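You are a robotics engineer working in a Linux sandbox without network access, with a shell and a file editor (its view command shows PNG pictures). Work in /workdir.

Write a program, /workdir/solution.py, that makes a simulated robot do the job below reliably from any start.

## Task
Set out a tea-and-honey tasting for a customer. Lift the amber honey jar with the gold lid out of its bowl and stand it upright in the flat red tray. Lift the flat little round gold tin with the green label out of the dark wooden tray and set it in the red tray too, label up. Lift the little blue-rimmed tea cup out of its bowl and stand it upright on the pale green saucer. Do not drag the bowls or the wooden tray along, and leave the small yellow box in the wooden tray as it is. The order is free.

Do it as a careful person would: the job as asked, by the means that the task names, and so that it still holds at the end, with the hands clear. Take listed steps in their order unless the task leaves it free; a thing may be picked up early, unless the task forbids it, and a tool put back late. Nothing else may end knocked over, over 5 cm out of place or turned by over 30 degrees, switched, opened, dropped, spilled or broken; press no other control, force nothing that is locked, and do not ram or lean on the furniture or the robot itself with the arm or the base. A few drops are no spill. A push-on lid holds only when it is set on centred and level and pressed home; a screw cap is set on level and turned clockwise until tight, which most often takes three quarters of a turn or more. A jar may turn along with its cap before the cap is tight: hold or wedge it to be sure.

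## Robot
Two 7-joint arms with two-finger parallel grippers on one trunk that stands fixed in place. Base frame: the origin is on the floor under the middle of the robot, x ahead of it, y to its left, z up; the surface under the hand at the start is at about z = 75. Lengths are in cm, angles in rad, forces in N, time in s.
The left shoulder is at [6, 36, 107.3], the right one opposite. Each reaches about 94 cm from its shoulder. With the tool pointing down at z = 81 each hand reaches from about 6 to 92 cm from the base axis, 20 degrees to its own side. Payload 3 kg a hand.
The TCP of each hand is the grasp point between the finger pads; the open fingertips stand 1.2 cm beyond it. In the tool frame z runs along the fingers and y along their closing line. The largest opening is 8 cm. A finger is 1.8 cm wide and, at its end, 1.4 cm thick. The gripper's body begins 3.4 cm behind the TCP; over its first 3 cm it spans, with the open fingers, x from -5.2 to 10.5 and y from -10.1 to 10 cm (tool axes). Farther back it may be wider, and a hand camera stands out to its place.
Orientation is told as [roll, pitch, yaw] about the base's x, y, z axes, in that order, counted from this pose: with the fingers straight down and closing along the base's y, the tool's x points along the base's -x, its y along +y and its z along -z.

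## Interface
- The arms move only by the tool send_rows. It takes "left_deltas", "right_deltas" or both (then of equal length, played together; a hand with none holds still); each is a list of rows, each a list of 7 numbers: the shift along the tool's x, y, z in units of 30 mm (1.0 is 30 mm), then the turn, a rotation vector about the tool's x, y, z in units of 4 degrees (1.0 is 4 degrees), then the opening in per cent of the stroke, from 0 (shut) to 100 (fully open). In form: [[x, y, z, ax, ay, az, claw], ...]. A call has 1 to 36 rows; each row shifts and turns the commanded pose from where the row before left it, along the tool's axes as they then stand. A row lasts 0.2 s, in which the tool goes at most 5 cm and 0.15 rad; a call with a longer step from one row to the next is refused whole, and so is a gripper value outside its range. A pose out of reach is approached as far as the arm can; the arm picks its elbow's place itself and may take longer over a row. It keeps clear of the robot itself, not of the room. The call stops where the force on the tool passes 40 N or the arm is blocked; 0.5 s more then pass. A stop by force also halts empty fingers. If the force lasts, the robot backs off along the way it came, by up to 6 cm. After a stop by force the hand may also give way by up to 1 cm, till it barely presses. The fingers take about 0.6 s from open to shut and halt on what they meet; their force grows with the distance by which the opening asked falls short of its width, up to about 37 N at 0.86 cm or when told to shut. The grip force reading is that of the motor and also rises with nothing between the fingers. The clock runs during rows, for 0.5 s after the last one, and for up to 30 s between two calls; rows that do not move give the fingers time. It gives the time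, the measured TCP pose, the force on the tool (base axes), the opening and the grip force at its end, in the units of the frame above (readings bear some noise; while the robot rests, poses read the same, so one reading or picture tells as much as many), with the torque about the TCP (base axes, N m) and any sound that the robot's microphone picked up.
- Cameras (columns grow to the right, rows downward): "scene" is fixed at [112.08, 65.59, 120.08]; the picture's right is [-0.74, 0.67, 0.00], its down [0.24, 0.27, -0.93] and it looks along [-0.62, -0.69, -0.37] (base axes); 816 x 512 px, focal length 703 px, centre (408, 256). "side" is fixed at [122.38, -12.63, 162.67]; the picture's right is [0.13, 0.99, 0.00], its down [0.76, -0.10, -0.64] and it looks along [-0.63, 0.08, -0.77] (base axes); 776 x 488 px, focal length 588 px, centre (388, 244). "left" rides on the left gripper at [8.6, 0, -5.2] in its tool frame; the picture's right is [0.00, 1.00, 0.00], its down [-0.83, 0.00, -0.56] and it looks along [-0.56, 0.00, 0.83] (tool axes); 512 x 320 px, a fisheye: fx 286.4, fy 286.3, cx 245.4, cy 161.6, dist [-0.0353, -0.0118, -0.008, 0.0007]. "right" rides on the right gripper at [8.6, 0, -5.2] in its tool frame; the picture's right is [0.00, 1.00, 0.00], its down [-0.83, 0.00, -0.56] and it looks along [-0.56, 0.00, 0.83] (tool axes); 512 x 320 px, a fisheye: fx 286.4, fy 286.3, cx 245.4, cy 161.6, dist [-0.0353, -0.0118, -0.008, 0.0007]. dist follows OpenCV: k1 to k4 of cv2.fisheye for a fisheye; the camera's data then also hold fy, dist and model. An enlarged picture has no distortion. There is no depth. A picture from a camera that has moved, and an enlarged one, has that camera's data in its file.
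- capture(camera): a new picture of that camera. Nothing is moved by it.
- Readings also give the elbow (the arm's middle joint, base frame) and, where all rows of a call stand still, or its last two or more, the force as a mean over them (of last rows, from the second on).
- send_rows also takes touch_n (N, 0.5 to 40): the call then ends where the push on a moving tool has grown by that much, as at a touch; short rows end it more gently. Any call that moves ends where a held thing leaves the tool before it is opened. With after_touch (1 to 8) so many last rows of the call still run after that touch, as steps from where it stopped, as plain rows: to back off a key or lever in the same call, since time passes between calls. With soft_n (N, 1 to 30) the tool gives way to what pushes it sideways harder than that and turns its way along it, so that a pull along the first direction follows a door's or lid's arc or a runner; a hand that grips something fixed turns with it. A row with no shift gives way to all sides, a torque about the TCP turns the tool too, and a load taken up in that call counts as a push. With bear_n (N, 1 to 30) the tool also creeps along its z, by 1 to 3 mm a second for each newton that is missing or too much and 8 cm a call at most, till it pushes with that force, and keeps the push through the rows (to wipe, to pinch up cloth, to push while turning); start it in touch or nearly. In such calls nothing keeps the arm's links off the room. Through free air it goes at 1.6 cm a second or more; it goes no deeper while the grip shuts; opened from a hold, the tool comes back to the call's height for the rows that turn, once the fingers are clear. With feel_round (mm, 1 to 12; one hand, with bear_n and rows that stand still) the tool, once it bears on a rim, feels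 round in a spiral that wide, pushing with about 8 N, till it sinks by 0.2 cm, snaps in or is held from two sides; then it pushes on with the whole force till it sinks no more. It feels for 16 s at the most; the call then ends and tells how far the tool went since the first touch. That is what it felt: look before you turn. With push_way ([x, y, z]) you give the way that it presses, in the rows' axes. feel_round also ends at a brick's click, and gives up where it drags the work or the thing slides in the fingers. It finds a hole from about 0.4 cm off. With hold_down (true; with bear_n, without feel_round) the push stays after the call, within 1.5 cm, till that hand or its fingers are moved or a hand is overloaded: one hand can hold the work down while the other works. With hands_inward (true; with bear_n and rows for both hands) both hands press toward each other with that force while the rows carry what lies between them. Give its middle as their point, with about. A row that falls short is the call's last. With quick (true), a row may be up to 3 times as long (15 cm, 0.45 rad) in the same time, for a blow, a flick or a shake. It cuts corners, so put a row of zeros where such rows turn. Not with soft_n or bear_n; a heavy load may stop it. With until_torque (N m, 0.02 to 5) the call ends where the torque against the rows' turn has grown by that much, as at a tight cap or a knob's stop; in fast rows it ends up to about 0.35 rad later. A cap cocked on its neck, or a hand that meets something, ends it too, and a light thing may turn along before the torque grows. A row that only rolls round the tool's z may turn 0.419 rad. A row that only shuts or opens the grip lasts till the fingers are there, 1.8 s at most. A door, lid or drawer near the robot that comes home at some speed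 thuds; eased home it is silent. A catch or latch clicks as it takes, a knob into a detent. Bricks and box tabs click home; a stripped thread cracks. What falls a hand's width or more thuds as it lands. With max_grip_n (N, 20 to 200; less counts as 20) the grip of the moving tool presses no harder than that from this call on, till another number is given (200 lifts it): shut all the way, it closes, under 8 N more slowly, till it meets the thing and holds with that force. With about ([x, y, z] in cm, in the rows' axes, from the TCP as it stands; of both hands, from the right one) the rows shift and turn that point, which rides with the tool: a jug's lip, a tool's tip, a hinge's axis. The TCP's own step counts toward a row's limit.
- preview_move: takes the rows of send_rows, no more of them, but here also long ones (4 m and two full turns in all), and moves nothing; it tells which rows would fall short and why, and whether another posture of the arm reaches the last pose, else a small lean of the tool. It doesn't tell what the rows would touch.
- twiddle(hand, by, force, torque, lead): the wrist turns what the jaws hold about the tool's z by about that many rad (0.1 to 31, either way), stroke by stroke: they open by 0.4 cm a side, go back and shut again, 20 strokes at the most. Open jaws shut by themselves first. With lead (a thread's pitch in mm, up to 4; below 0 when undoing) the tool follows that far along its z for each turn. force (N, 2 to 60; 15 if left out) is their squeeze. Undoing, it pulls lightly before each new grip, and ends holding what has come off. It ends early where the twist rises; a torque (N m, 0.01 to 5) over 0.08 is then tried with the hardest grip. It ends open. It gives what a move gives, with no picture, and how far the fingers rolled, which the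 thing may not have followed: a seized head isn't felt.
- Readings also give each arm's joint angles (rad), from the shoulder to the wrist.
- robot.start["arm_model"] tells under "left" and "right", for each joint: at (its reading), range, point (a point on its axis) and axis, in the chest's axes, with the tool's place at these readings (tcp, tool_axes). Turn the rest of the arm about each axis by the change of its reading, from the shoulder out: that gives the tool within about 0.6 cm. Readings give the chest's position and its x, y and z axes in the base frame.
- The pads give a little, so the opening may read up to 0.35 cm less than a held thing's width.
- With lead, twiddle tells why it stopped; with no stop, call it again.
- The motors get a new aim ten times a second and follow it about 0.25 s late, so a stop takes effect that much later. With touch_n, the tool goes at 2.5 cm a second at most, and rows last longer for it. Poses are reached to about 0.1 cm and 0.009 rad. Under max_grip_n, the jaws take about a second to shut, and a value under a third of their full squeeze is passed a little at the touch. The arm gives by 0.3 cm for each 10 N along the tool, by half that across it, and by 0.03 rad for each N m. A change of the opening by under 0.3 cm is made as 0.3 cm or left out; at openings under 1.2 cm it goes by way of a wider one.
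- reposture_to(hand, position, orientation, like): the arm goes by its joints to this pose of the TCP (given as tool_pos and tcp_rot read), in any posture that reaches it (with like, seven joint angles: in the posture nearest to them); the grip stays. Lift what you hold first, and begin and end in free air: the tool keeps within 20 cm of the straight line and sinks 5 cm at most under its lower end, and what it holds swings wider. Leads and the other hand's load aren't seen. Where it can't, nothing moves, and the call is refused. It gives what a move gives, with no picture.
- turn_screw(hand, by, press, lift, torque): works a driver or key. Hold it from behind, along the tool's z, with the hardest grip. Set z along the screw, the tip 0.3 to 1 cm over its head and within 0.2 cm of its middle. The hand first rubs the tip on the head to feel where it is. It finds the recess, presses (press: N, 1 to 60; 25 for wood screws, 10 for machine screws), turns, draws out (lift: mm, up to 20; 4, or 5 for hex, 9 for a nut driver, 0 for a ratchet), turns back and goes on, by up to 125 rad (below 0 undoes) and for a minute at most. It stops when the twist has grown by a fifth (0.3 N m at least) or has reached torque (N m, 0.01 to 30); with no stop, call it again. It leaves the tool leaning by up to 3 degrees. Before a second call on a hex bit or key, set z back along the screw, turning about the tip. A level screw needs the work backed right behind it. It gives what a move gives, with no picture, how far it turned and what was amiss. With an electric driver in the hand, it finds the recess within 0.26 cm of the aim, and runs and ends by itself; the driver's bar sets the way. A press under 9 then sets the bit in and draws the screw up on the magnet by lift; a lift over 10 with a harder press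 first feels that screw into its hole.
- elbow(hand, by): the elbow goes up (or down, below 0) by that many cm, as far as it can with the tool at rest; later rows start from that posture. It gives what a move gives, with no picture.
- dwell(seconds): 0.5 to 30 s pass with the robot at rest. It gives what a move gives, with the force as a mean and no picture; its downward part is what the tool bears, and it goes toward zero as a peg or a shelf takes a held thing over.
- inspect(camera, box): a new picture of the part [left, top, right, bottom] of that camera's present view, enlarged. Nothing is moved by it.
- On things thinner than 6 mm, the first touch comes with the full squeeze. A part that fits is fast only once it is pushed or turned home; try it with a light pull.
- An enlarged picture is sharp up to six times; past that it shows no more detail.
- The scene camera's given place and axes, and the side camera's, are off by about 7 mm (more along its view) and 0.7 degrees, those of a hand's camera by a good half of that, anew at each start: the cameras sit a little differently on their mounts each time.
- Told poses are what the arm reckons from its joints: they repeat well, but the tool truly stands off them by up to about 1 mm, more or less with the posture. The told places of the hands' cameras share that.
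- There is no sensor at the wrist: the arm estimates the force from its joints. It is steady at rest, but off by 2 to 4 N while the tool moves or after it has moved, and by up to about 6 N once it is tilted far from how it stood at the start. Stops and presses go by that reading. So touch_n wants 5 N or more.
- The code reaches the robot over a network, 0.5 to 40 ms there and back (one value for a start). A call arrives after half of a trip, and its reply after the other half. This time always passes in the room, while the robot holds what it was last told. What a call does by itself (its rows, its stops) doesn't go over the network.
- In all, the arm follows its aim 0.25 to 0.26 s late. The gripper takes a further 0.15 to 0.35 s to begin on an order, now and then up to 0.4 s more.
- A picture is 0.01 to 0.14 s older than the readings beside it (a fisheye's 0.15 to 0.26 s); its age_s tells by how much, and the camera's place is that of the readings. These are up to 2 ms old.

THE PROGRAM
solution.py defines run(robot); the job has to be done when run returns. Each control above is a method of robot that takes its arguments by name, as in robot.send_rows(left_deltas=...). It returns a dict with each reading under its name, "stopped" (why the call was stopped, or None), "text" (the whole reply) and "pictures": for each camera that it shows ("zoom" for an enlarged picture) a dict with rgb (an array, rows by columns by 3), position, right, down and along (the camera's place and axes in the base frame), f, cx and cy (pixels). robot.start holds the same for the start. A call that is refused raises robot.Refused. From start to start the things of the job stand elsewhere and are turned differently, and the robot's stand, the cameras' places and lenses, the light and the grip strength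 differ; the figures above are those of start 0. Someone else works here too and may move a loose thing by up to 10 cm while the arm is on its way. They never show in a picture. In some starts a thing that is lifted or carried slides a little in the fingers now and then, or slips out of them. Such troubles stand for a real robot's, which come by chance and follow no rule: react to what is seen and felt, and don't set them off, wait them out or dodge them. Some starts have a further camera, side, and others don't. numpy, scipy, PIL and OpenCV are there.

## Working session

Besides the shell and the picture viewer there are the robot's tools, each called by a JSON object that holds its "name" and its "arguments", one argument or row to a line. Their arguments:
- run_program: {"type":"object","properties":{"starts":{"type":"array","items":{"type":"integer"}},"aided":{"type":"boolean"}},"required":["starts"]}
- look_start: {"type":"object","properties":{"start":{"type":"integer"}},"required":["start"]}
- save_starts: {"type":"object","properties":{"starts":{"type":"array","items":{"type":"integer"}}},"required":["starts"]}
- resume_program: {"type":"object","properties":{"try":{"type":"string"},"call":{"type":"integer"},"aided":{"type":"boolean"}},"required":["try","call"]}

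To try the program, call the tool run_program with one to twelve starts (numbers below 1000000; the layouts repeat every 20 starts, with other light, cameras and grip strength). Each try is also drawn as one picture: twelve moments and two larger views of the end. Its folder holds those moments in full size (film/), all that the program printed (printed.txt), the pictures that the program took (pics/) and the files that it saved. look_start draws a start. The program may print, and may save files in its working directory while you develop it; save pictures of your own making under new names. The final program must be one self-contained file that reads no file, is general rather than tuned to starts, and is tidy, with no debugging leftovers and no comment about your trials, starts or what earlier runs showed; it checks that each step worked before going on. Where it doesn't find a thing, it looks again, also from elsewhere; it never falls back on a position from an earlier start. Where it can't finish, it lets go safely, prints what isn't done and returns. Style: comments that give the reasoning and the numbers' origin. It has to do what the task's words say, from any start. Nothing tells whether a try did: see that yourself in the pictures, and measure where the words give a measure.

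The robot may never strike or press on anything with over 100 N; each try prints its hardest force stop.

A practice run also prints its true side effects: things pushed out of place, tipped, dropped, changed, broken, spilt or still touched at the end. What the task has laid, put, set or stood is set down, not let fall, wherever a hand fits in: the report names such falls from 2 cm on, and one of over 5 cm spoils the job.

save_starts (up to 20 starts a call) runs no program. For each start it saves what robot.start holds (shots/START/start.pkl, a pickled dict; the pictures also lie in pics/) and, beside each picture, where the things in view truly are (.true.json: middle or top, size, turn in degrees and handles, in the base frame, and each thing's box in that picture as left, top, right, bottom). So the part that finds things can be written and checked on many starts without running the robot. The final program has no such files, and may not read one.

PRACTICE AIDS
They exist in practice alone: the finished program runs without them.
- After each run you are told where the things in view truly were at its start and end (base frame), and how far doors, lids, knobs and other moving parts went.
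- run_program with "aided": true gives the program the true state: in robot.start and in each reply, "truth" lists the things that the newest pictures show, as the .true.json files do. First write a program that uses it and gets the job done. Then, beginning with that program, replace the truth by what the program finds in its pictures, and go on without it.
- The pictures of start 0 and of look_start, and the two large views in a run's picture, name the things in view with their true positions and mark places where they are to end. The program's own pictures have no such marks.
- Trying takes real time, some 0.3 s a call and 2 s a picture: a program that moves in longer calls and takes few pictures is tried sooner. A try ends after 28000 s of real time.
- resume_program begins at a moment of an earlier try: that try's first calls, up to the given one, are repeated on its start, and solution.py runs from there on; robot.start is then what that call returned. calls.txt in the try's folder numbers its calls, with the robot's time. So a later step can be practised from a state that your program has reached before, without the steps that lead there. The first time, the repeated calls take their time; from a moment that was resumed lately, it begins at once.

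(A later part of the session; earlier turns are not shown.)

```bash
cd /workdir/dev && cat s5_job.py; cat dbg.py x_drop.py lg.sh
```

```text
# ------------------------------------------------------------------------------------------------
# The job
# ------------------------------------------------------------------------------------------------

# Views from 38 cm onto these points cover all of the counter that the arms reach.
STATIONS = [np.array([x, y, COUNTER]) for x, y in
            ((71, 18), (71, -38), (70, 38), (70, -3), (70, -22), (70, -62), (84, 10), (84, -45))]
LEANING = [UP] + [unit(UP + np.tan(lean * DEG) * level(way * DEG))
                  for lean in (20, 40, 60) for way in np.arange(0.0, 360.0, 45)]
ATTEMPTS = 8  # for each thing


class NotFound(Exception):
    """A thing is nowhere to be seen."""


@dataclass
class Held:
    """What is in the hand, with its top and its axis in tool axes."""
    kind: Kind
    grip: Grip
    top: np.ndarray
    axis: np.ndarray


class Job:
    def __init__(self, robot):
        self.arms = [Arm(robot, "left"), Arm(robot, "right")]
        self.arm = None      # the one at work; the other keeps out of its way
        self.things = {}     # where each kind was last seen
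        self.overviews = []  # the first wide pictures, for a first idea of where things are
        self.held = None
        self.dropped = set()  # what has slipped out and not been set down properly since

    def others(self, kind):
        return [thing for thing in self.things.values() if thing.kind is not kind]

    def use(self, arm):
        if self.arm not in (None, arm):
            self.arm.park()
        self.arm = arm
        return arm

    def arm_for(self, point):
        """The arm on that side; near the middle, the one that is at work already."""
        if self.arm and point[1] * self.arm.mirror > -16:
            return self.arm
        return self.use(self.arms[int(point[1] < 0)])

    # -- finding -----------------------------------------------------------------------------------

    def prepare(self):
        """Calibrate both cameras in place and colour, and take a first view of the counter."""
        for arm, station in zip(self.arms, STATIONS):
            arm.calibrate(station)
            arm.face(station, 38, 25 * DEG)
            raw = arm.picture()
            colour = np.nanmedian(raw.sample(raw.rgb, grid(station, 12, 0.5, np.diag([1, 2, 1]))), (0, 1))
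            arm.gains = COUNTER_RGB / (colour - 4)
            self.overviews.append(arm.picture())

    def wide_picture(self):
        """The whole view, with the jar masked: its lid and honey look like counter and tray."""
        return self.arm.picture(hiders=[self.things[JAR].hull(0.3)] if JAR in self.things else [])

    def hints(self, kind, pictures):
        """Where wide pictures suggest that a thing is, the likeliest first."""
        if not kind.circle:
            found = [find_patch(picture, kind, at_height(picture.place, COUNTER + kind.height), 38, 0.4)
                     for picture in pictures]
            return [thing for thing in found if thing]
        found = [guess for picture in pictures for raised in (0.4, 1.9)  # in a tray, in a bowl
                 for guess in guess_circles(picture, kind, at_height(picture.place, COUNTER + raised + kind.height),
                                            36, count=3)]
        hints = []
        for score, guess in sorted(found, key=lambda guess: -guess[0]):
            in_reach = min(np.linalg.norm((guess.top - arm.shoulder)[:2]) for arm in self.arms) < 90
            if score > 0.08 and in_reach and all(np.linalg.norm(guess.top - hint.top) > 4 for hint in hints):
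                hints.append(guess)
        return hints[:3]

    def examine(self, guess):
        """Look closely where a thing is guessed to be. Returns it as measured there, or None."""
        kind, arm = guess.kind, self.arm_for(guess.top)
        if not kind.circle:
            arm.face(guess.top, 27, 25 * DEG)
            picture = self.wide_picture()
            thing = find_patch(picture, kind, guess.top, 14, 0.25)
            if thing and kind is WOOD_TRAY:
                box = find_patch(picture, BOX, thing.foot + (kind.floor + BOX.height) * UP, 4.5)
                self.things.update({BOX: box} if box else {})
            return thing
        arm.face(guess.top, 21, 12 * DEG)  # a slanting view shows a lean far better than a plumb one
        pictures = [arm.picture(guess.top, kind.radius + 4)]
        thing = measure(pictures, guess, 4, [UP]) or measure(pictures, guess, 4, LEANING)
        if thing and thing.lean > 0:  # one view of a circle leaves two ways in which it may lean
            arm.face(thing.top, 21, 5 * DEG, roll=90 * DEG)
            pictures.append(arm.picture(thing.top, kind.radius + 3))
            thing = measure(pictures, thing, 2, LEANING)
        if thing and kind in BOWL_OF:
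            self.note_bowl(thing)
        return thing

    def note_bowl(self, thing):
        """Find the bowl around a thing. At first sight the task vouches for it, so a faint one will do."""
        kind = BOWL_OF[thing.kind]
        score, bowl = guess_circles(self.arm.picture(), kind, at_height(thing.foot, COUNTER + kind.height), 2.5)[0]
        if score > (0.45 if kind in self.things else 0.15):
            self.things[kind] = bowl

    def guesses(self, kind):
        """Places to examine for a thing: where it was last seen, around there, then everywhere."""
        last = self.things.get(kind)
        yield from [last] if last else self.hints(kind, self.overviews)
        for station in ([last.foot] if last else []) + sorted(
                STATIONS, key=lambda station: np.linalg.norm(station - last.top) if last else 0):
            self.arm_for(station).face(at_height(station, COUNTER), 32, 25 * DEG)
            yield from self.hints(kind, [self.arm.picture()])

    def locate(self, kind):
        for guess in self.guesses(kind):
            thing = self.examine(guess)
            if thing:
                self.things[kind] = thing
                return thing
        self.things.pop(kind, None)
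        raise NotFound(f"the {kind.name} was not found")

    # -- picking up --------------------------------------------------------------------------------

    def plan(self, thing, places):
        """The cheapest (arm, grip, tcp, turn) that can pick a thing and stand it at one of the places."""
        things = self.others(thing.kind)
        for arm in sorted(self.arms, key=lambda arm: np.linalg.norm(thing.top - arm.shoulder)):
            options = []
            for grip in grips_for(thing.kind):
                if sum(option[0] < grip.cost + 0.5 for option in options) >= 2:
                    break  # the remaining grips can hardly do better
                cost, *pick = best_pose(arm, grip, thing.top, things, thing.axis)
                if np.isfinite(cost):
                    more, *place = best_pose(arm, grip, places[0], things, costs=places[1])
                    options.append((grip.cost + cost + more, grip, pick, place))
            for cost, grip, pick, place in sorted(options, key=lambda option: option[0])[:10]:
                if np.isfinite(cost) and arm.can_follow([arm.raised(*pick), pick, place]):
                    return arm, grip, *pick
        return None

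    def approach(self, thing, grip, tcp, turn):
        """Hover with the fingertips 2 above a thing, and look whether it is still there.

        From so near, the camera's error hardly counts. Returns the thing and the TCP, corrected.
        """
        arm = self.arm
        arm.travel(at_height(tcp, thing.hull()[:, 2].max() + TIP + 2), turn, grip.opening)
        seen = measure([arm.picture(thing.top, thing.kind.radius + 2)], thing, 2, [thing.axis])
        if not seen or np.linalg.norm(seen.top - thing.top) > 0.7:
            raise Setback(f"the {thing.kind.name} is no longer where it was")
        moved = (seen.top - thing.top) * [1, 1, 0.5]  # of the height, both looks tell equally much
        return replace(thing, top=thing.top + moved), tcp + moved

    def pick(self, thing, grip, tcp, turn):
        arm = self.arm
        thing, tcp = self.approach(thing, grip, tcp, turn)
        arm.move([(at_height(tcp, arm.tcp[2] - 1), turn)])
        for _ in range(2):  # one touch may be the force estimate's doing; a second is real
            if arm.move([(tcp, turn)], step=0.4, touch=TOUCH) or arm.tcp[2] < tcp[2] + 0.4:
                break
            arm.shift(0.5 * UP)
        else:
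            raise Setback(f"the hand met something on its way down to the {thing.kind.name}")
        self.held = Held(thing.kind, grip, (thing.top - arm.tcp) @ arm.turn, thing.axis @ arm.turn)
        arm.set_opening(CUP_SPREAD if grip.inside else 0.0)
        self.check_hold()

    def nudge(self, thing):
        """Where the tin stands too near a wall for a finger, draw it clear with the fingertips on its lid."""
        things, arm = self.others(thing.kind), self.arm_for(thing.top)
        rim = thing.hull() + 0.3 * UP
        ways = [length * level(way * DEG) for length in (1.5, 2.2, 3.0) for way in np.arange(0.0, 360.0, 15)]
        # The wall that it touches now does not bar the way; nothing may come nearer than that.
        ways = np.array([way for way in ways if clearance(rim + way, things) > 0.2
                         and clearance(rim + way / 2, things) > min(clearance(rim, things), 0.1)])
        press = Grip(0.0, -TIP, 0.6)
        cost, tcp, turn = best_pose(arm, press, thing.top, things)
        if thing.kind is not TIN or thing.lean > 0 or not len(ways) or np.isinf(cost):
            raise Setback(f"no grip fits the {thing.kind.name}")
        grip = Grip(10 * DEG, 1.0, 6.5)
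        _, free, free_turn = best_pose(arm, grip, thing.top + ways, things, costs=0.1 * np.linalg.norm(ways, axis=1))
        way = free + free_turn @ grip.top - thing.top
        thing, tcp = self.approach(thing, press, tcp, turn)
        arm.move([(tcp + 0.5 * UP, turn)], step=0.4, touch=TOUCH)
        if not arm.move([(tcp - 0.5 * UP, turn)], step=0.08, touch=5):
            arm.shift(way, step=0.4, touch=15)
        self.things[thing.kind] = replace(thing, top=thing.top + way)

    # -- carrying and setting down -----------------------------------------------------------------

    def load(self):
        """The held thing as it hangs in the hand now."""
        arm, held = self.arm, self.held
        return Thing(held.kind, arm.tcp + arm.turn @ held.top, arm.turn @ held.axis)

    def check_hold(self):
        arm, load = self.arm, self.load()
        if self.held.grip.inside:
            holding = CUP_ENTRY + 0.2 < arm.width < CUP_SPREAD - 0.12
        else:  # a jar that has sagged hangs by its lid, which is 0.8 narrower
            holding = -1.3 < arm.width - 2 * load.kind.radius < 0.5 and arm.squeeze > 8
        if not holding:
            self.held = None
            self.dropped.add(load.kind)
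            self.things[load.kind] = Thing(load.kind, at_height(load.top, COUNTER + 0.5 + load.kind.height))
            raise Setback(f"the {load.kind.name} is not in the fingers")

    def watch_load(self):
        """Check the hold and look whether the load has sagged. Returns the picture."""
        self.check_hold()
        picture = self.arm.picture()
        drop = None if self.held.kind is CUP else sag(picture, self.load())
        if drop is not None and drop > 0.3:
            self.held.top = self.held.top - drop * self.held.axis
        return picture

    def goal_moved(self, goal):
        """Look past the load at its goal. If that is no longer where it was, note its new place."""
        arm, picture = self.arm, self.watch_load()
        if goal is None:
            return False
        for stepped_back in (False, True):
            picture.hide([thing.hull(0.3) for thing in [self.load(), *self.others(self.held.kind)]
                          if thing.kind in GOAL_OF])
            seen = find_patch(picture, goal.kind, goal.top, 14, 0.15, before=goal)
            if seen:
                if not stepped_back and (np.linalg.norm(seen.top - goal.top)
                                         + 10 * abs(np.sin(seen.yaw - goal.yaw))) < 0.9:
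                    return False
                self.things[goal.kind] = seen
                return True
            if not stepped_back:  # the only side that the camera does not see is behind the hand
                self.carry(arm.tcp - 7 * unit(at_height(arm.turn[:, 0], 0)), arm.turn, goal.top[2])
                picture = self.watch_load()
        self.carry(arm.tcp + 7 * unit(at_height(arm.turn[:, 0], 0)), arm.turn, goal.top[2])
        del self.things[goal.kind]
        raise Setback(f"the {goal.kind.name} is out of sight")

    def carry(self, tcp, turn, above=COUNTER):
        """Lift the load and take it low to over this pose, halting now and then to see how it hangs."""
        arm, load = self.arm, self.load()
        kind = load.kind
        way = low_way(kind, load.top, tcp + turn @ self.held.top, self.others(kind))
        way[:, 2] = np.maximum(way[:, 2], above + CARRY_GAP[kind])
        upright = tipped(load.axis).T @ arm.turn
        rolls = np.linspace(arm.roll(arm.tcp, upright), arm.roll(tcp, turn), len(way))
        turns = attitude(arm.bearing(way) + arm.mirror * rolls, self.held.grip.tilt)
        free = arm.shift((way[0, 2] - load.hull()[:, 2].min()) * UP, step=1.5)
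        for leg in np.array_split(np.arange(len(way)), -(-len(way) // 7)):
            self.watch_load()
            free = free and arm.move([(way[i] + kind.height * UP - turns[i] @ self.held.top, turns[i])
                                      for i in range(max(leg[0] - 1, 0), leg[-1] + 1)], step=2.6, rest=1)
        self.check_hold()
        if not free:
            raise Setback(f"the hand was stopped while carrying the {kind.name}")

    def lower(self, goal):
        """Lower the load till it stands. False if its goal was moved from under it meanwhile."""
        arm, floor = self.arm, COUNTER + (goal.kind.floor if goal else 0.0)
        for _ in range(5):
            height = arm.tcp[2]
            # Short rows, since a stop takes effect a quarter of a second late.
            touched = not arm.shift((floor - 0.7 - self.load().foot[2]) * UP, step=0.14, touch=TOUCH)
            if self.goal_moved(goal):
                return False
            # A touch well above the floor may be the force estimate's doing, unless it comes again at once.
            if self.load().foot[2] < floor + 0.4 or (touched and height - arm.tcp[2] < 0.3):
                break
        return True

    def release(self):
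        load, opening = self.load(), self.held.grip.opening
        self.things[load.kind], self.held = replace(load, axis=UP), None
        self.dropped.discard(load.kind)
        self.arm.set_opening(opening)
        self.arm.shift(5 * UP, step=1.2)

    def places(self, kind, goal, near):
        """Where to stand a thing: on its goal, or, with none, on the bare counter near a point."""
        if goal:
            return places_on(goal, kind, self.others(kind))
        return free_places(near, kind, self.others(kind), self.overviews)

    def deliver(self, goal):
        """Stand the load on its goal, following that if it is moved; with no goal, on the counter."""
        kind, near = self.held.kind, self.things.get(GOAL_OF[self.held.kind], self.load()).top
        for _ in range(6):
            goal = goal and self.things[goal.kind]
            tops, costs = self.places(kind, goal, near)
            cost, tcp, turn = best_pose(self.arm, self.held.grip, tops, self.others(kind), costs=costs)
            if np.isinf(cost):
                break
            self.carry(tcp, turn)
            if not self.goal_moved(goal) and self.lower(goal):
                return self.release()
        raise Setback(f"there is no place for the {kind.name} within reach")

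    def let_go(self):
        """Get rid of a load safely: on free counter, or failing that on whatever is beneath it."""
        try:
            if self.held:
                self.deliver(None)
        except Setback:
            if self.held:
                self.arm.shift((COUNTER - self.load().foot[2]) * UP, step=0.14, touch=TOUCH)
                self.release()

    # -- the whole ---------------------------------------------------------------------------------

    def stands_right(self, kind):
        """Whether a thing, as last seen, stands upright on the floor of its goal and well within it."""
        thing, goal = self.things.get(kind), self.things.get(GOAL_OF[kind])
        if not (thing and goal):
            return False
        within = -goal.outside(thing.foot) - goal.kind.wall - (2.8 if kind is CUP else kind.radius)
        return thing.lean < 7 * DEG and within > -0.3 and abs(thing.foot[2] - COUNTER - goal.kind.floor) < 0.7

    def attempt(self, kind):
        """Look at a thing and its goal. True if it stands there; else try once to bring it there."""
        goal = self.locate(GOAL_OF[kind])
        if goal.kind is RED_TRAY and not self.stands_right(kind):
            self.survey(WOOD_TRAY)  # it is around the tin, and under the jar's way
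        thing = self.locate(kind)
        if self.stands_right(kind) and kind not in self.dropped:
            return True
        # If no grip serves for both ends of the way, it goes by the counter, for a new grip or the other arm.
        for target in (goal, None):
            plan = self.plan(thing, self.places(kind, target, goal.top))
            if plan:
                self.use(plan[0])
                self.pick(thing, *plan[1:])
                self.deliver(target)
                return False
            if self.stands_right(kind):
                return True
        self.nudge(thing)
        return False

    def settle(self, kind):
        """Keep at a thing till it is seen to stand on its goal. Returns whether it stood there at once."""
        for attempt in range(ATTEMPTS):
            try:
                if self.attempt(kind):
                    return attempt == 0
            except Setback as setback:
                print(f"Looking again, as {setback}.")
                self.let_go()
        return False

    def survey(self, kind):
        """Locate a thing that only has to be kept clear of for now."""
        try:
            self.locate(kind)
        except (Setback, NotFound) as trouble:
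            print(f"Going on, though {trouble}.")

    def run(self):
        self.prepare()
        self.survey(CUP)
        self.survey(JAR)
        # The job ends with a round in which all is seen in place without being touched.
        for _ in range(3):
            at_once = []
            for kind in GOAL_OF:
                try:
                    at_once.append(self.settle(kind))
                except NotFound as trouble:
                    print(f"Leaving the {kind.name}, as {trouble}.")
            if all(at_once):
                break
        self.arm.park()


def run(robot):
    job = Job(robot)
    try:
        job.run()
    except (Setback, robot.Refused) as trouble:
        print(f"Giving up: {trouble}")
        job.let_go()
    for kind, goal in GOAL_OF.items():
        if not job.stands_right(kind):
            print(f"Not done: the {kind.name} does not stand on the {goal.name}.")


# ---- development wrapper (not part of the final program)
import builtins, pickle, functools, time as _time
np.set_printoptions(precision=2, suppress=True, linewidth=200)
_LOG = open('log.txt', 'w')
def _log(*a): builtins.print(*a, file=_LOG, flush=True)
def print(*a): builtins.print(*a); _log('PRINT', *a)
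_N = {'honey jar':'jar','sample tea tin':'tin','tea cup':'cup','saucer':'saucer','void card tray':'red','tin tray':'wood','tea sample box':'box','tea bowl':'bowl'}
class _R:
    def __init__(s, r): s.r = r; s.start = r.start; s.Refused = r.Refused; s.n = 0; s.prev = {}; s.truth(r.start)
    def truth(s, o):
        for t in o.get('truth') or []:
            if t['name'] in _N:
                k = _N[t['name']] + ('LR'[t['centre'][1] < 0] if t['name'] == 'tea bowl' else ''); v = np.r_[t['centre'], t['tilt'] / 10]
                if k not in s.prev or abs(v - s.prev[k]).max() > .15: _log('      T', k, t['centre'], 'tilt', t['tilt'], 'z', t['foot_top_z'], 'yaw', t['yaw']); s.prev[k] = v
    def send_rows(s, **k):
        o = s.r.send_rows(**k); h = 'left' if 'left_deltas' in k else 'right'
        _log('   ', h[0], 't', o['time_s'], 'n', len(k[h + '_deltas']), o[h + '_tool_pos'], 'F', o[h + '_force'], 'w', o[h + '_width'], 'g', o[h + '_grasp_force'], 'q6 %.2f' % o[h + '_joint angles'][5], 'touch' * ('touch_n' in k), (o['stopped'] or '')[:90], *[l[:200] for l in o['text'].split('\n') if 'reach' in l or 'sound' in l or 'heard' in l])
        s.truth(o); return o
    def preview_move(s, **k):
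        o = s.r.preview_move(**k)
        if 'short' in o['text']: _log('    preview', o['text'][:200])
        return o
    def __getattr__(s, n): return getattr(s.r, n)
def _fmt(x):
    if isinstance(x, Thing): return '<%s %s lean %.0f@%.0f yaw %.0f>' % (x.kind.name, x.top, x.lean / DEG, np.arctan2(x.axis[1], x.axis[0]) / DEG, x.yaw / DEG)
    if isinstance(x, Kind): return x.name
    if isinstance(x, Arm): return x.side
    if isinstance(x, Grip): return 'G(%.0f d%.2f o%.1f%s)' % (x.tilt / DEG, x.depth, x.opening, ' in' * x.inside)
    if isinstance(x, Picture): return 'pic%s' % getattr(x, 'n', '')
    if isinstance(x, np.ndarray): return 'R(h%.0f t%.0f)' % (np.arctan2(x[1, 0], x[0, 0]) / DEG, np.arccos(min(1, -x[2, 2])) / DEG) if x.shape == (3, 3) else str(x) if x.size < 5 else 'arr%s' % (x.shape,)
    if isinstance(x, (list, tuple)): return '[' + ' '.join(map(_fmt, x[:5])) + ']'
    if isinstance(x, float): return '%.2f' % x
    return '' if isinstance(x, Job) else str(x)
def _wrap(f, pre=False):
    @functools.wraps(f)
    def g(*a, **k):
        if pre: _log(f.__name__, *map(_fmt, a))
        t = _time.process_time(); o = f(*a, **k)
        if not pre: _log(f.__name__, *map(_fmt, a[:2]), '->', _fmt(o), '(%.1fs)' % (_time.process_time() - t))
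        return o
    return g
for _n in ('examine', 'plan', 'approach', 'hints'): setattr(Job, _n, _wrap(getattr(Job, _n)))
for _n in ('carry', 'lower', 'release', 'nudge', 'let_go', 'settle'): setattr(Job, _n, _wrap(getattr(Job, _n), True))
sag = _wrap(sag); camera_error = _wrap(camera_error); find_patch = _wrap(find_patch)
_pic = Arm.picture
def _picture(s, *a, **k):
    p = _pic(s, *a, **k); s.robot.n += 1; p.n = s.robot.n; _log('    pic', p.n, 'zoom' if a else '')
    d = dict(p.shot); d['rgb'] = cv2.imencode('.png', d['rgb'][:, :, ::-1])[1]
    pickle.dump(dict(shot=d, shift=s.turn @ s.camera_error, gains=s.gains, tcp=s.tcp, turn=s.turn, width=s.width, hidden=np.packbits(np.isnan(p.light))), open('q%03d.pkl' % p.n, 'wb'))
    return p
Arm.picture = _picture
_run = run
def run(robot): _run(_R(robot))
# dev test: open the fingers on the way, to exercise the recovery
DROPS = {TIN: 4, JAR: 0, CUP: 2}
_carry = Job.carry; _move = Arm.move; _st = {'left': None}; ATTEMPTS = 10
def _c(s, *a):
    k = s.held.kind
    if DROPS[k]:
        DROPS[k] -= 1; rng = np.random.default_rng(int(s.arm.camera_error[0] * 1e6) % 9973 + DROPS[k]); _st['left'] = int(rng.uniform(0.1, .75 if k is not CUP else .4) * np.linalg.norm((a[0] - s.arm.tcp)[:2]) / 1.3) + 1; _st['job'] = s
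    try: _carry(s, *a)
    finally: _st['left'] = None
def _m(s, poses, **k):
    if _st['left'] is None or len(poses) < 2: return _move(s, poses, **k)
    if _st['left'] > len(poses): _st['left'] -= len(poses); return _move(s, poses, **k)
    _move(s, poses[:_st['left']], **k); _st['left'] = None; _log('DROP'); g = _st['job'].held.grip
    s.set_opening(0.0 if g.inside else 8.0); s.shift(3 * UP, rest=4); return False
Job.carry = _c; Arm.move = _m
#!/bin/bash
# lg.sh run [width]: compact log
grep -v "^    pic\|^find_patch\|^hints\|^camera_e" /workdir/runs/$1/log.txt | tr -s ' ' | awk '/^ [lr] t/{ if ($0 ~ /touch|reach|stop|sound/) print; next} {print}' | sed 's/: the force on the tool changed.*//; s/ lean 0@-\?[0-9]*//g; s/ yaw -\?0>/>/g; s/^examine <[^>]*>/examine/; s/^\(plan\|approach\) <[^>]*>/\1/; s/^sag \(pic[0-9]*\) <[^>]*>/sag \1/; s/ (0\..s)//; s/stopped in row/STOP/' | cut -c1-${2:-200}
```

```bash
cd /workdir && bash dev/lg.sh 011_start3 170 | head -120
```

```text
 T jar [79.0, 39.3, 81.6] tilt 0 z [76.9, 86.4] yaw -90.0
 T tin [75.0, 22.3, 76.9] tilt 0 z [75.4, 78.4] yaw -90.0
 T cup [76.0, -20.7, 77.8] tilt 0 z [75.7, 80.0] yaw -90.0
 T saucer [87.9, -37.4, 75.6] tilt 0 z [75.0, 76.2] yaw -3.0
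 T box [82.3, 22.3, 77.6] tilt 0 z [75.4, 79.9] yaw -90.0
 T bowlR [76.0, -20.7, 77.9] tilt 0 z [75.0, 80.9] yaw -90.0
 T red [79.0, 0.0, 75.6] tilt 0 z [75.0, 76.2] yaw -90.0
 T wood [79.0, 22.3, 76.5] tilt 0 z [75.0, 78.0] yaw -90.0
 T bowlL [79.0, 39.3, 77.9] tilt 0 z [75.0, 80.9] yaw -90.0
examine -> <tea cup [ 76.05 -20.67 79.84]>
examine -> <honey jar [79.09 39.37 86.37]>
settle tea tin
examine -> <red tray [79.03 0.16 76.2 ] yaw 1>
examine -> <wooden tray [78.91 22.8 78. ] yaw -3>
examine -> <tea tin [75. 22.4 78.28]>
plan -> [left G(20 d1.21 o6.3) [75. 22.4 77.06] R(h-21 t20)] (2.2s)
approach -> [<tea tin [75.01 22.3 78.27]> [75.01 22.3 77.05]]
 l t 48.0 n 9 [75.01, 22.31, 77.03] F [-0.1, -0.4, 0.8] w 6.3 g 0.1 q6 0.22 touch 
carry [79.08 -2.84 77.19] R(h-28 t20)
 T tin [75.0, 22.3, 80.9] tilt 0 z [79.4, 82.4] yaw -90.0
sag pic15 -> 0.10
 T tin [73.3, 14.5, 80.7] tilt 0 z [79.2, 82.2] yaw -94.0
DROP
 T tin [70.9, 12.5, 77.5] tilt 88 z [73.9, 81.2] yaw -10.0
PRINT Looking again, as the tea tin is not in the fingers.
let_go 
examine -> <red tray [79.15 0.16 76.2 ] yaw 1>
examine -> <wooden tray [78.27 22.4 78. ] yaw 1>
examine -> None
examine -> None
examine -> None
PRINT Leaving the tea tin, as the tea tin was not found.
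settle honey jar
examine -> <red tray [79.03 0.04 76.2 ]>
examine -> <wooden tray [77.47 22.4 78. ] yaw 2>
examine -> <honey jar [79.11 39.38 86.37]>
plan -> [left G(10 d2.54 o8.0) [79.11 39.38 83.83] R(h3 t10)]
approach -> [<honey jar [79.08 39.32 86.33]> [79.08 39.32 83.78]]
 l t 141.6 n 13 [79.13, 39.3, 83.61] F [0.7, -1.0, -1.1] w 7.99 g 0.1 q6 0.64 touch 
carry [79.03 5.29 82.36] R(h-23 t10)
sag pic35 -> -0.10
 T jar [74.2, 32.0, 84.4] tilt 1 z [79.6, 89.1] yaw -96.0
 T bowlL [74.7, 33.3, 78.1] tilt 5 z [74.5, 81.8] yaw -91.0
sag pic36 -> -0.05
 T jar [73.5, 23.1, 84.5] tilt 0 z [79.7, 89.2] yaw -103.0
 T tin [70.5, 11.1, 77.6] tilt 88 z [73.9, 81.2] yaw -49.0
 T box [83.3, 17.1, 77.6] tilt 0 z [75.4, 79.9] yaw -69.0
 T bowlL [73.5, 25.2, 78.4] tilt 13 z [74.2, 82.6] yaw -86.0
 T wood [80.2, 15.8, 76.5] tilt 0 z [75.0, 78.0] yaw -69.0
 T red [79.8, -3.7, 75.6] tilt 0 z [75.0, 76.2] yaw -85.0
sag pic37 -> -0.05
 T jar [73.4, 14.2, 84.7] tilt 1 z [79.9, 89.5] yaw -110.0
 T cup [76.0, -23.0, 77.8] tilt 0 z [75.7, 80.0] yaw -95.0
 T box [84.4, 13.9, 77.6] tilt 0 z [75.4, 79.9] yaw -54.0
 T bowlL [73.2, 19.3, 78.6] tilt 21 z [73.8, 83.5] yaw -81.0
 T wood [81.8, 11.9, 76.5] tilt 0 z [75.0, 78.0] yaw -54.0
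 T red [82.2, -9.1, 75.6] tilt 0 z [75.0, 76.2] yaw -91.0
 T bowlR [76.0, -23.1, 78.0] tilt 0 z [75.0, 80.9] yaw -95.0
sag pic38 -> -0.05
 T jar [78.8, 5.5, 82.8] tilt 4 z [77.8, 87.9] yaw -116.0
 T tin [70.2, 11.3, 77.6] tilt 88 z [73.9, 81.3] yaw -56.0
 T bowlL [72.9, 20.6, 77.9] tilt 0 z [75.0, 80.9] yaw -81.0
sag pic39 -> 0.40
PRINT Looking again, as there is no place for the honey jar within reach.
let_go 
 l t 154.6 n 20 [79.06, 5.43, 84.89] F [-1.2, 4.1, -1.9] w 7.06 g 22.1 q6 0.84 touch STOP 5 (left hand)
release 
 T jar [78.7, 5.8, 82.7] tilt 4 z [77.6, 87.7] yaw -116.0
 T cup [76.0, -23.2, 77.8] tilt 0 z [75.7, 80.0] yaw -95.0
 T red [82.2, -9.3, 75.6] tilt 0 z [75.0, 76.2] yaw -92.0
 T jar [80.7, 8.0, 81.0] tilt 42 z [74.3, 87.8] yaw -108.0
 T box [85.0, 14.5, 77.6] tilt 0 z [75.4, 79.9] yaw -53.0
 T wood [82.1, 12.0, 76.5] tilt 0 z [75.0, 78.0] yaw -53.0
examine -> <red tray [82.35 -9.12 76.2 ] yaw -1>
examine -> <wooden tray [81.19 12.4 78. ] yaw 30>
examine -> None (2.2s)
examine -> None (2.0s)
examine -> None (1.3s)
examine -> None (2.2s)
examine -> None (1.4s)
examine -> None (1.4s)
examine -> None (1.2s)
examine -> None (2.1s)
examine -> None (1.0s)
examine -> None (1.5s)
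examine -> None
examine -> None
examine -> None (1.2s)
examine -> None (1.0s)
examine -> None (2.2s)
examine -> None
examine -> None
examine -> None (1.2s)
examine -> None (1.0s)
examine -> None (1.0s)
examine -> None (1.3s)
examine -> None (1.1s)
examine -> None (1.3s)
examine -> None (1.1s)
examine -> None (1.2s)
PRINT Leaving the honey jar, as the honey jar was not found.
settle tea cup
examine -> <saucer [107.11 39.2 76.2 ]>
examine -> <tea cup [ 76.03 -23.14 79.81]>
plan -> None
plan -> None
nudge <tea cup [ 76.03 -23.14 79.81]>
PRINT Looking again, as no grip fits the tea cup.
let_go 
examine -> <saucer [107.91 39.32 76.2 ]>
examine -> <tea cup [ 76.03 -23.15 79.83]>
plan -> None
plan -> None
nudge <tea cup [ 76.03 -23.15 79.83]>
PRINT Looking again, as no grip fits the tea cup.
let_go 
examine -> <saucer [107.39 39.32 76.2 ]>
examine -> <tea cup [ 76.03 -23.14 79.83]>
plan -> None
plan -> None
```

```bash
cd /workdir && bash dev/lg.sh 011_start8 170 | head -150
```

```text
 T jar [74.0, 29.4, 81.6] tilt 0 z [76.9, 86.4] yaw -90.0
 T tin [70.0, 12.3, 76.9] tilt 0 z [75.4, 78.4] yaw -90.0
 T cup [71.0, -30.6, 77.8] tilt 0 z [75.7, 80.0] yaw -90.0
 T saucer [73.5, -52.7, 75.6] tilt 0 z [75.0, 76.2] yaw 99.0
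 T box [77.3, 12.3, 77.6] tilt 0 z [75.4, 79.9] yaw -90.0
 T bowlR [71.0, -30.6, 77.9] tilt 0 z [75.0, 80.9] yaw -90.0
 T wood [74.0, 12.3, 76.5] tilt 0 z [75.0, 78.0] yaw -90.0
 T bowlL [74.0, 29.4, 77.9] tilt 0 z [75.0, 80.9] yaw -90.0
 T red [74.0, -10.0, 75.6] tilt 0 z [75.0, 76.2] yaw -90.0
examine -> <tea cup [ 71.1 -30.67 80.04]>
examine -> <honey jar [74.11 29.3 86.47]>
settle tea tin
examine -> <red tray [ 74.05 -10.03 76.2 ]>
examine -> <wooden tray [40.29 5.97 78. ] yaw -2>
examine -> <tea tin [69.99 12.32 78.34]>
plan -> [left G(30 d1.16 o7.0) [69.99 12.32 77.18] R(h-20 t30)]
approach -> [<tea tin [70.04 12.31 78.35]> [70.04 12.31 77.19]]
 l t 46.2 n 9 [69.96, 12.28, 77.08] F [0.6, 0.3, 1.1] w 6.99 g 0.1 q6 -0.13 touch 
carry [ 74.05 -13.03 77.24] R(h-36 t30)
 T tin [69.9, 12.3, 77.6] tilt 0 z [76.1, 79.1] yaw -90.0
sag pic15 -> 0.10
 T tin [70.7, 8.0, 77.6] tilt 0 z [76.1, 79.1] yaw -93.0
 T box [77.4, 10.4, 77.6] tilt 0 z [75.4, 79.9] yaw -86.0
 T wood [73.8, 10.2, 76.5] tilt 0 z [75.0, 78.0] yaw -86.0
DROP
 T tin [71.0, 7.0, 76.9] tilt 0 z [75.4, 78.4] yaw -96.0
 T box [77.7, 10.9, 77.6] tilt 0 z [75.4, 79.9] yaw -94.0
 T wood [74.2, 8.7, 76.5] tilt 0 z [75.0, 78.0] yaw -89.0
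PRINT Looking again, as the tea tin is not in the fingers.
let_go 
examine -> <red tray [74.05 -9.91 76.2 ]>
examine -> <wooden tray [29.61 1.97 78. ] yaw -4>
examine -> <tea tin [70.99 6.93 78.32]>
plan -> [left G(30 d1.16 o7.0) [70.99 6.93 77.16] R(h-24 t30)]
approach -> [<tea tin [71.04 6.93 78.36]> [71.04 6.93 77.2 ]]
 l t 71.7 n 9 [71.14, 6.96, 80.72] F [-2.4, -1.5, 1.6] w 6.99 g 0.0 q6 -0.01 touch STOP 3 (left hand)
 l t 73.7 n 10 [71.11, 6.97, 80.7] F [-2.2, -0.9, 2.1] w 6.99 g 0.1 q6 -0.02 touch STOP 4 (left hand)
PRINT Looking again, as the hand met something on its way down to the tea tin.
let_go 
examine -> <red tray [ 74.05 -10.03 76.2 ]>
examine -> <wooden tray [15.01 -5.99 78. ] yaw 40>
examine -> <tea tin [70.98 6.94 78.34]>
plan -> [left G(30 d1.16 o7.0) [70.98 6.94 77.18] R(h-24 t30)]
approach -> [<tea tin [71.06 6.93 78.37]> [71.06 6.93 77.21]]
 T box [77.9, 10.9, 77.6] tilt 0 z [75.4, 79.9] yaw -92.0
 l t 93.8 n 9 [71.07, 7.0, 80.64] F [-1.2, 0.4, 0.5] w 6.99 g 0.1 q6 -0.04 touch STOP 2 (left hand)
 l t 95.7 n 10 [71.09, 7.01, 80.66] F [0.0, 0.3, -0.1] w 6.99 g 0.0 q6 -0.04 touch STOP 3 (left hand)
PRINT Looking again, as the hand met something on its way down to the tea tin.
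let_go 
examine -> <red tray [ 74.05 -10.03 76.2 ]>
examine -> <wooden tray [ 0.41 -8.51 78. ] yaw 10>
examine -> <tea tin [71.04 6.94 78.33]>
plan -> [left G(30 d1.16 o7.0) [71.04 6.94 77.17] R(h-24 t30)]
approach -> [<tea tin [71.12 6.91 78.36]> [71.12 6.91 77.2 ]]
 l t 115.6 n 9 [71.1, 6.97, 80.62] F [-1.2, -0.2, 1.4] w 6.99 g 0.1 q6 -0.03 touch STOP 3 (left hand)
 l t 117.5 n 10 [71.14, 6.94, 80.64] F [-0.3, 0.1, 0.5] w 6.99 g 0.2 q6 -0.03 touch STOP 3 (left hand)
PRINT Looking again, as the hand met something on its way down to the tea tin.
let_go 
examine -> <red tray [ 74.05 -10.03 76.2 ]>
examine -> <wooden tray [-10.39 -14.11 78. ] yaw -90>
examine -> <tea tin [71.12 6.95 78.32]>
plan -> [left G(30 d1.16 o7.0) [71.12 6.95 77.16] R(h-24 t30)]
approach -> [<tea tin [71.16 6.92 78.36]> [71.16 6.92 77.2 ]]
 l t 139.2 n 9 [71.23, 6.96, 80.62] F [-2.1, -0.7, 2.2] w 6.99 g 0.0 q6 -0.04 touch STOP 3 (left hand)
 l t 141.2 n 10 [71.24, 6.93, 80.6] F [-1.4, 0.5, 1.6] w 6.99 g 0.1 q6 -0.04 touch STOP 4 (left hand)
 T tin [71.2, 7.0, 76.9] tilt 0 z [75.4, 78.4] yaw -96.0
 T box [78.1, 10.9, 77.6] tilt 0 z [75.4, 79.9] yaw -91.0
PRINT Looking again, as the hand met something on its way down to the tea tin.
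let_go 
examine -> <red tray [ 74.05 -10.03 76.2 ]>
 l t 152.0 n 21 [-8.88, -12.52, 96.41] F [-0.2, 0.2, -2.3] w 7.98 g 0.1 q6 0.25 left hand out of reach, approached as far as the arm can: row 21 (row 21: the arm would me
 l t 152.7 n 3 [-8.95, -12.56, 96.3] F [-0.7, 0.3, -0.9] w 7.98 g 0.0 q6 0.24 left hand out of reach, approached as far as the arm can: row 1 (row 1: the arm would meet t
PRINT Going on, though the left hand did not get to [-10. -12.9 96.3].
examine -> <tea tin [71.11 6.97 78.3 ]>
plan -> [left G(30 d1.16 o7.0) [71.11 6.97 77.14] R(h-24 t30)]
approach -> [<tea tin [71.22 6.96 78.33]> [71.22 6.96 77.17]]
 T wood [74.4, 8.7, 76.5] tilt 0 z [75.0, 78.0] yaw -89.0
 l t 164.3 n 9 [71.23, 6.92, 80.56] F [-0.4, -0.2, 1.5] w 6.99 g 0.0 q6 0.30 touch STOP 3 (left hand)
 l t 166.3 n 10 [71.22, 6.98, 80.58] F [-1.8, 1.0, 0.0] w 6.99 g 0.1 q6 0.30 touch STOP 4 (left hand)
PRINT Looking again, as the hand met something on its way down to the tea tin.
let_go 
examine -> <red tray [ 74.05 -10.03 76.2 ]>
 l t 177.2 n 21 [-8.87, -12.55, 96.4] F [-0.4, -0.6, -0.2] w 7.98 g 0.0 q6 0.30 left hand out of reach, approached as far as the arm can: row 21 (row 21: the arm would me
 l t 178.0 n 3 [-8.9, -12.58, 96.39] F [-1.0, -0.3, 0.7] w 7.98 g 0.1 q6 0.30 left hand out of reach, approached as far as the arm can: row 1 (row 1: the arm would meet t
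PRINT Going on, though the left hand did not get to [-10. -12.9 96.3].
examine -> <tea tin [71.17 6.97 78.3 ]>
plan -> [left G(30 d1.16 o7.0) [71.17 6.97 77.14] R(h-24 t30)]
approach -> [<tea tin [71.24 6.95 78.32]> [71.24 6.95 77.16]]
 l t 189.4 n 9 [71.24, 6.95, 80.53] F [-0.9, 0.1, 1.0] w 6.99 g 0.0 q6 0.36 touch STOP 3 (left hand)
 l t 191.3 n 10 [71.24, 6.98, 80.58] F [-0.1, 0.5, -0.9] w 6.99 g 0.1 q6 0.36 touch STOP 3 (left hand)
PRINT Looking again, as the hand met something on its way down to the tea tin.
let_go 
examine -> <red tray [74.05 -9.91 76.2 ]>
 l t 202.4 n 21 [-9.56, -12.95, 96.18] F [0.0, 0.7, 0.0] w 7.98 g 0.1 q6 0.39 left hand out of reach, approached as far as the arm can: row 21 (row 21: the arm would meet
 l t 203.1 n 3 [-9.46, -12.96, 96.19] F [0.4, 0.2, -0.1] w 7.98 g 0.1 q6 0.38 left hand out of reach, approached as far as the arm can: row 1 (row 1: the arm would meet t
examine -> <wooden tray [-11.87 -18.79 78. ] yaw -90>
examine -> <tea tin [71.18 6.96 78.32]>
plan -> [left G(30 d1.16 o7.0) [71.18 6.96 77.16] R(h-24 t30)]
approach -> [<tea tin [71.25 6.95 78.35]> [71.25 6.95 77.19]]
 l t 215.3 n 9 [71.19, 6.91, 80.5] F [0.2, 0.4, -1.2] w 6.99 g 0.2 q6 0.41 touch STOP 3 (left hand)
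 l t 217.4 n 10 [71.18, 6.86, 80.45] F [-0.4, -0.5, 0.1] w 6.99 g 0.1 q6 0.40 touch STOP 4 (left hand)
PRINT Looking again, as the hand met something on its way down to the tea tin.
let_go 
examine -> <red tray [74.05 -9.91 76.2 ]>
 r t 230.1 n 27 [23.93, -27.84, 99.8] F [-1.9, -0.7, -0.8] w 7.94 g 0.0 q6 1.72 right hand out of reach, approached as far as the arm can: row 14 (row 14: joint 2, 4 at i
 r t 230.8 n 17 [23.86, -27.81, 99.8] F [-0.8, 0.1, -1.1] w 7.94 g 0.0 q6 1.72 right hand out of reach, approached as far as the arm can: row 1 (row 1: joint 2, 4 at its 
PRINT Going on, though the right hand did not get to [-10.8 -19.6 96.3].
 r t 234.6 n 15 [68.75, 4.91, 91.62] F [-0.8, 0.1, -1.5] w 7.94 g 0.0 q6 1.41 right hand out of reach, approached as far as the arm can: row 15 (row 15: joint 1 at its en
 r t 235.3 n 4 [68.74, 4.89, 91.59] F [-0.8, 0.1, -1.5] w 7.94 g 0.0 q6 1.41 right hand out of reach, approached as far as the arm can: row 1 (row 1: joint 1 at its end (
PRINT Looking again, as the right hand did not get to [71.7 7.2 90.9].
let_go 
examine -> <red tray [74.05 -9.79 76.2 ]>
 r t 242.2 n 23 [27.34, -15.48, 95.47] F [-1.1, 0.9, -1.4] w 7.94 g 0.1 q6 0.99 right hand out of reach, approached as far as the arm can: row 13 (row 13: the arm would m
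 r t 242.9 n 18 [27.4, -15.46, 95.48] F [-1.2, 0.4, -1.8] w 7.94 g 0.0 q6 0.99 right hand out of reach, approached as far as the arm can: row 1 (row 1: the arm would meet
PRINT Going on, though the right hand did not get to [-10.8 -19.6 96.3].
 r t 246.3 n 13 [68.39, 5.43, 91.33] F [-1.7, -1.4, -1.2] w 7.94 g 0.0 q6 1.38 right hand out of reach, approached as far as the arm can: row 13 (row 13: joint 1 at its e
 r t 247.0 n 4 [68.4, 5.4, 91.33] F [-0.9, -1.2, -0.8] w 7.94 g 0.1 q6 1.38 right hand out of reach, approached as far as the arm can: row 1 (row 1: joint 1 at its end (1
PRINT Looking again, as the right hand did not get to [71.7 7.2 90.9].
let_go 
settle honey jar
examine -> <red tray [74.05 -9.79 76.2 ]>
 r t 255.5 n 23 [27.9, -15.58, 95.33] F [-0.1, -0.9, -1.0] w 7.94 g 0.0 q6 0.96 right hand out of reach, approached as far as the arm can: row 13 (row 13: the arm would m
 r t 256.2 n 18 [27.9, -15.58, 95.33] F [-0.2, -1.0, -1.2] w 7.94 g 0.2 q6 0.96 right hand out of reach, approached as far as the arm can: row 1 (row 1: the arm would mee
PRINT Going on, though the right hand did not get to [-10.8 -19.6 96.3].
examine -> <honey jar [74.13 29.3 86.44]>
plan -> [left G(10 d2.54 o8.0) [74.13 29.3 83.9 ] R(h-6 t10)]
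approach -> [<honey jar [74.13 29.3 86.39]> [74.13 29.3 83.85]]
 l t 270.5 n 13 [74.07, 29.36, 83.73] F [-1.0, 0.0, -0.2] w 7.98 g 0.2 q6 0.81 touch 
carry [74.05 -4.54 82.36] R(h-31 t10)
 T jar [74.0, 29.4, 87.2] tilt 0 z [82.4, 91.9] yaw -90.0
sag pic48 -> -0.05
 T jar [78.7, 21.9, 87.3] tilt 1 z [82.5, 92.1] yaw -95.0
sag pic49 -> -0.05
 T jar [79.8, 13.5, 82.7] tilt 0 z [78.0, 87.5] yaw -101.0
 T tin [71.0, 3.9, 76.9] tilt 0 z [75.4, 78.4] yaw -99.0
 T box [78.1, 7.0, 77.6] tilt 0 z [75.4, 79.9] yaw -94.0
 T wood [74.3, 5.4, 76.5] tilt 0 z [75.0, 78.0] yaw -92.0
 T red [73.6, -12.1, 75.6] tilt 0 z [75.0, 76.2] yaw -92.0
sag pic50 -> 0.00
 l t 279.1 n 8 [79.99, 13.4, 84.94] F [-0.2, 1.2, -1.1] w 7.03 g 29.8 q6 0.98 STOP 3 (left hand): the force on the tool passed its limit at 44 N (the readings
 T tin [70.8, 3.3, 76.9] tilt 0 z [75.4, 78.4] yaw -100.0
 T box [77.8, 6.4, 77.6] tilt 0 z [75.4, 79.9] yaw -94.0
 T wood [74.0, 4.8, 76.5] tilt 0 z [75.0, 78.0] yaw -92.0
 T red [73.5, -12.7, 75.6] tilt 0 z [75.0, 76.2] yaw -92.0
sag pic51 -> -0.05
PRINT Looking again, as the hand was stopped while carrying the honey jar.
let_go 
carry [60.55 -9.79 81.96] R(h-40 t10)
 T jar [80.0, 13.5, 82.7] tilt 1 z [77.9, 87.5] yaw -101.0
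sag pic52 -> 0.00
```

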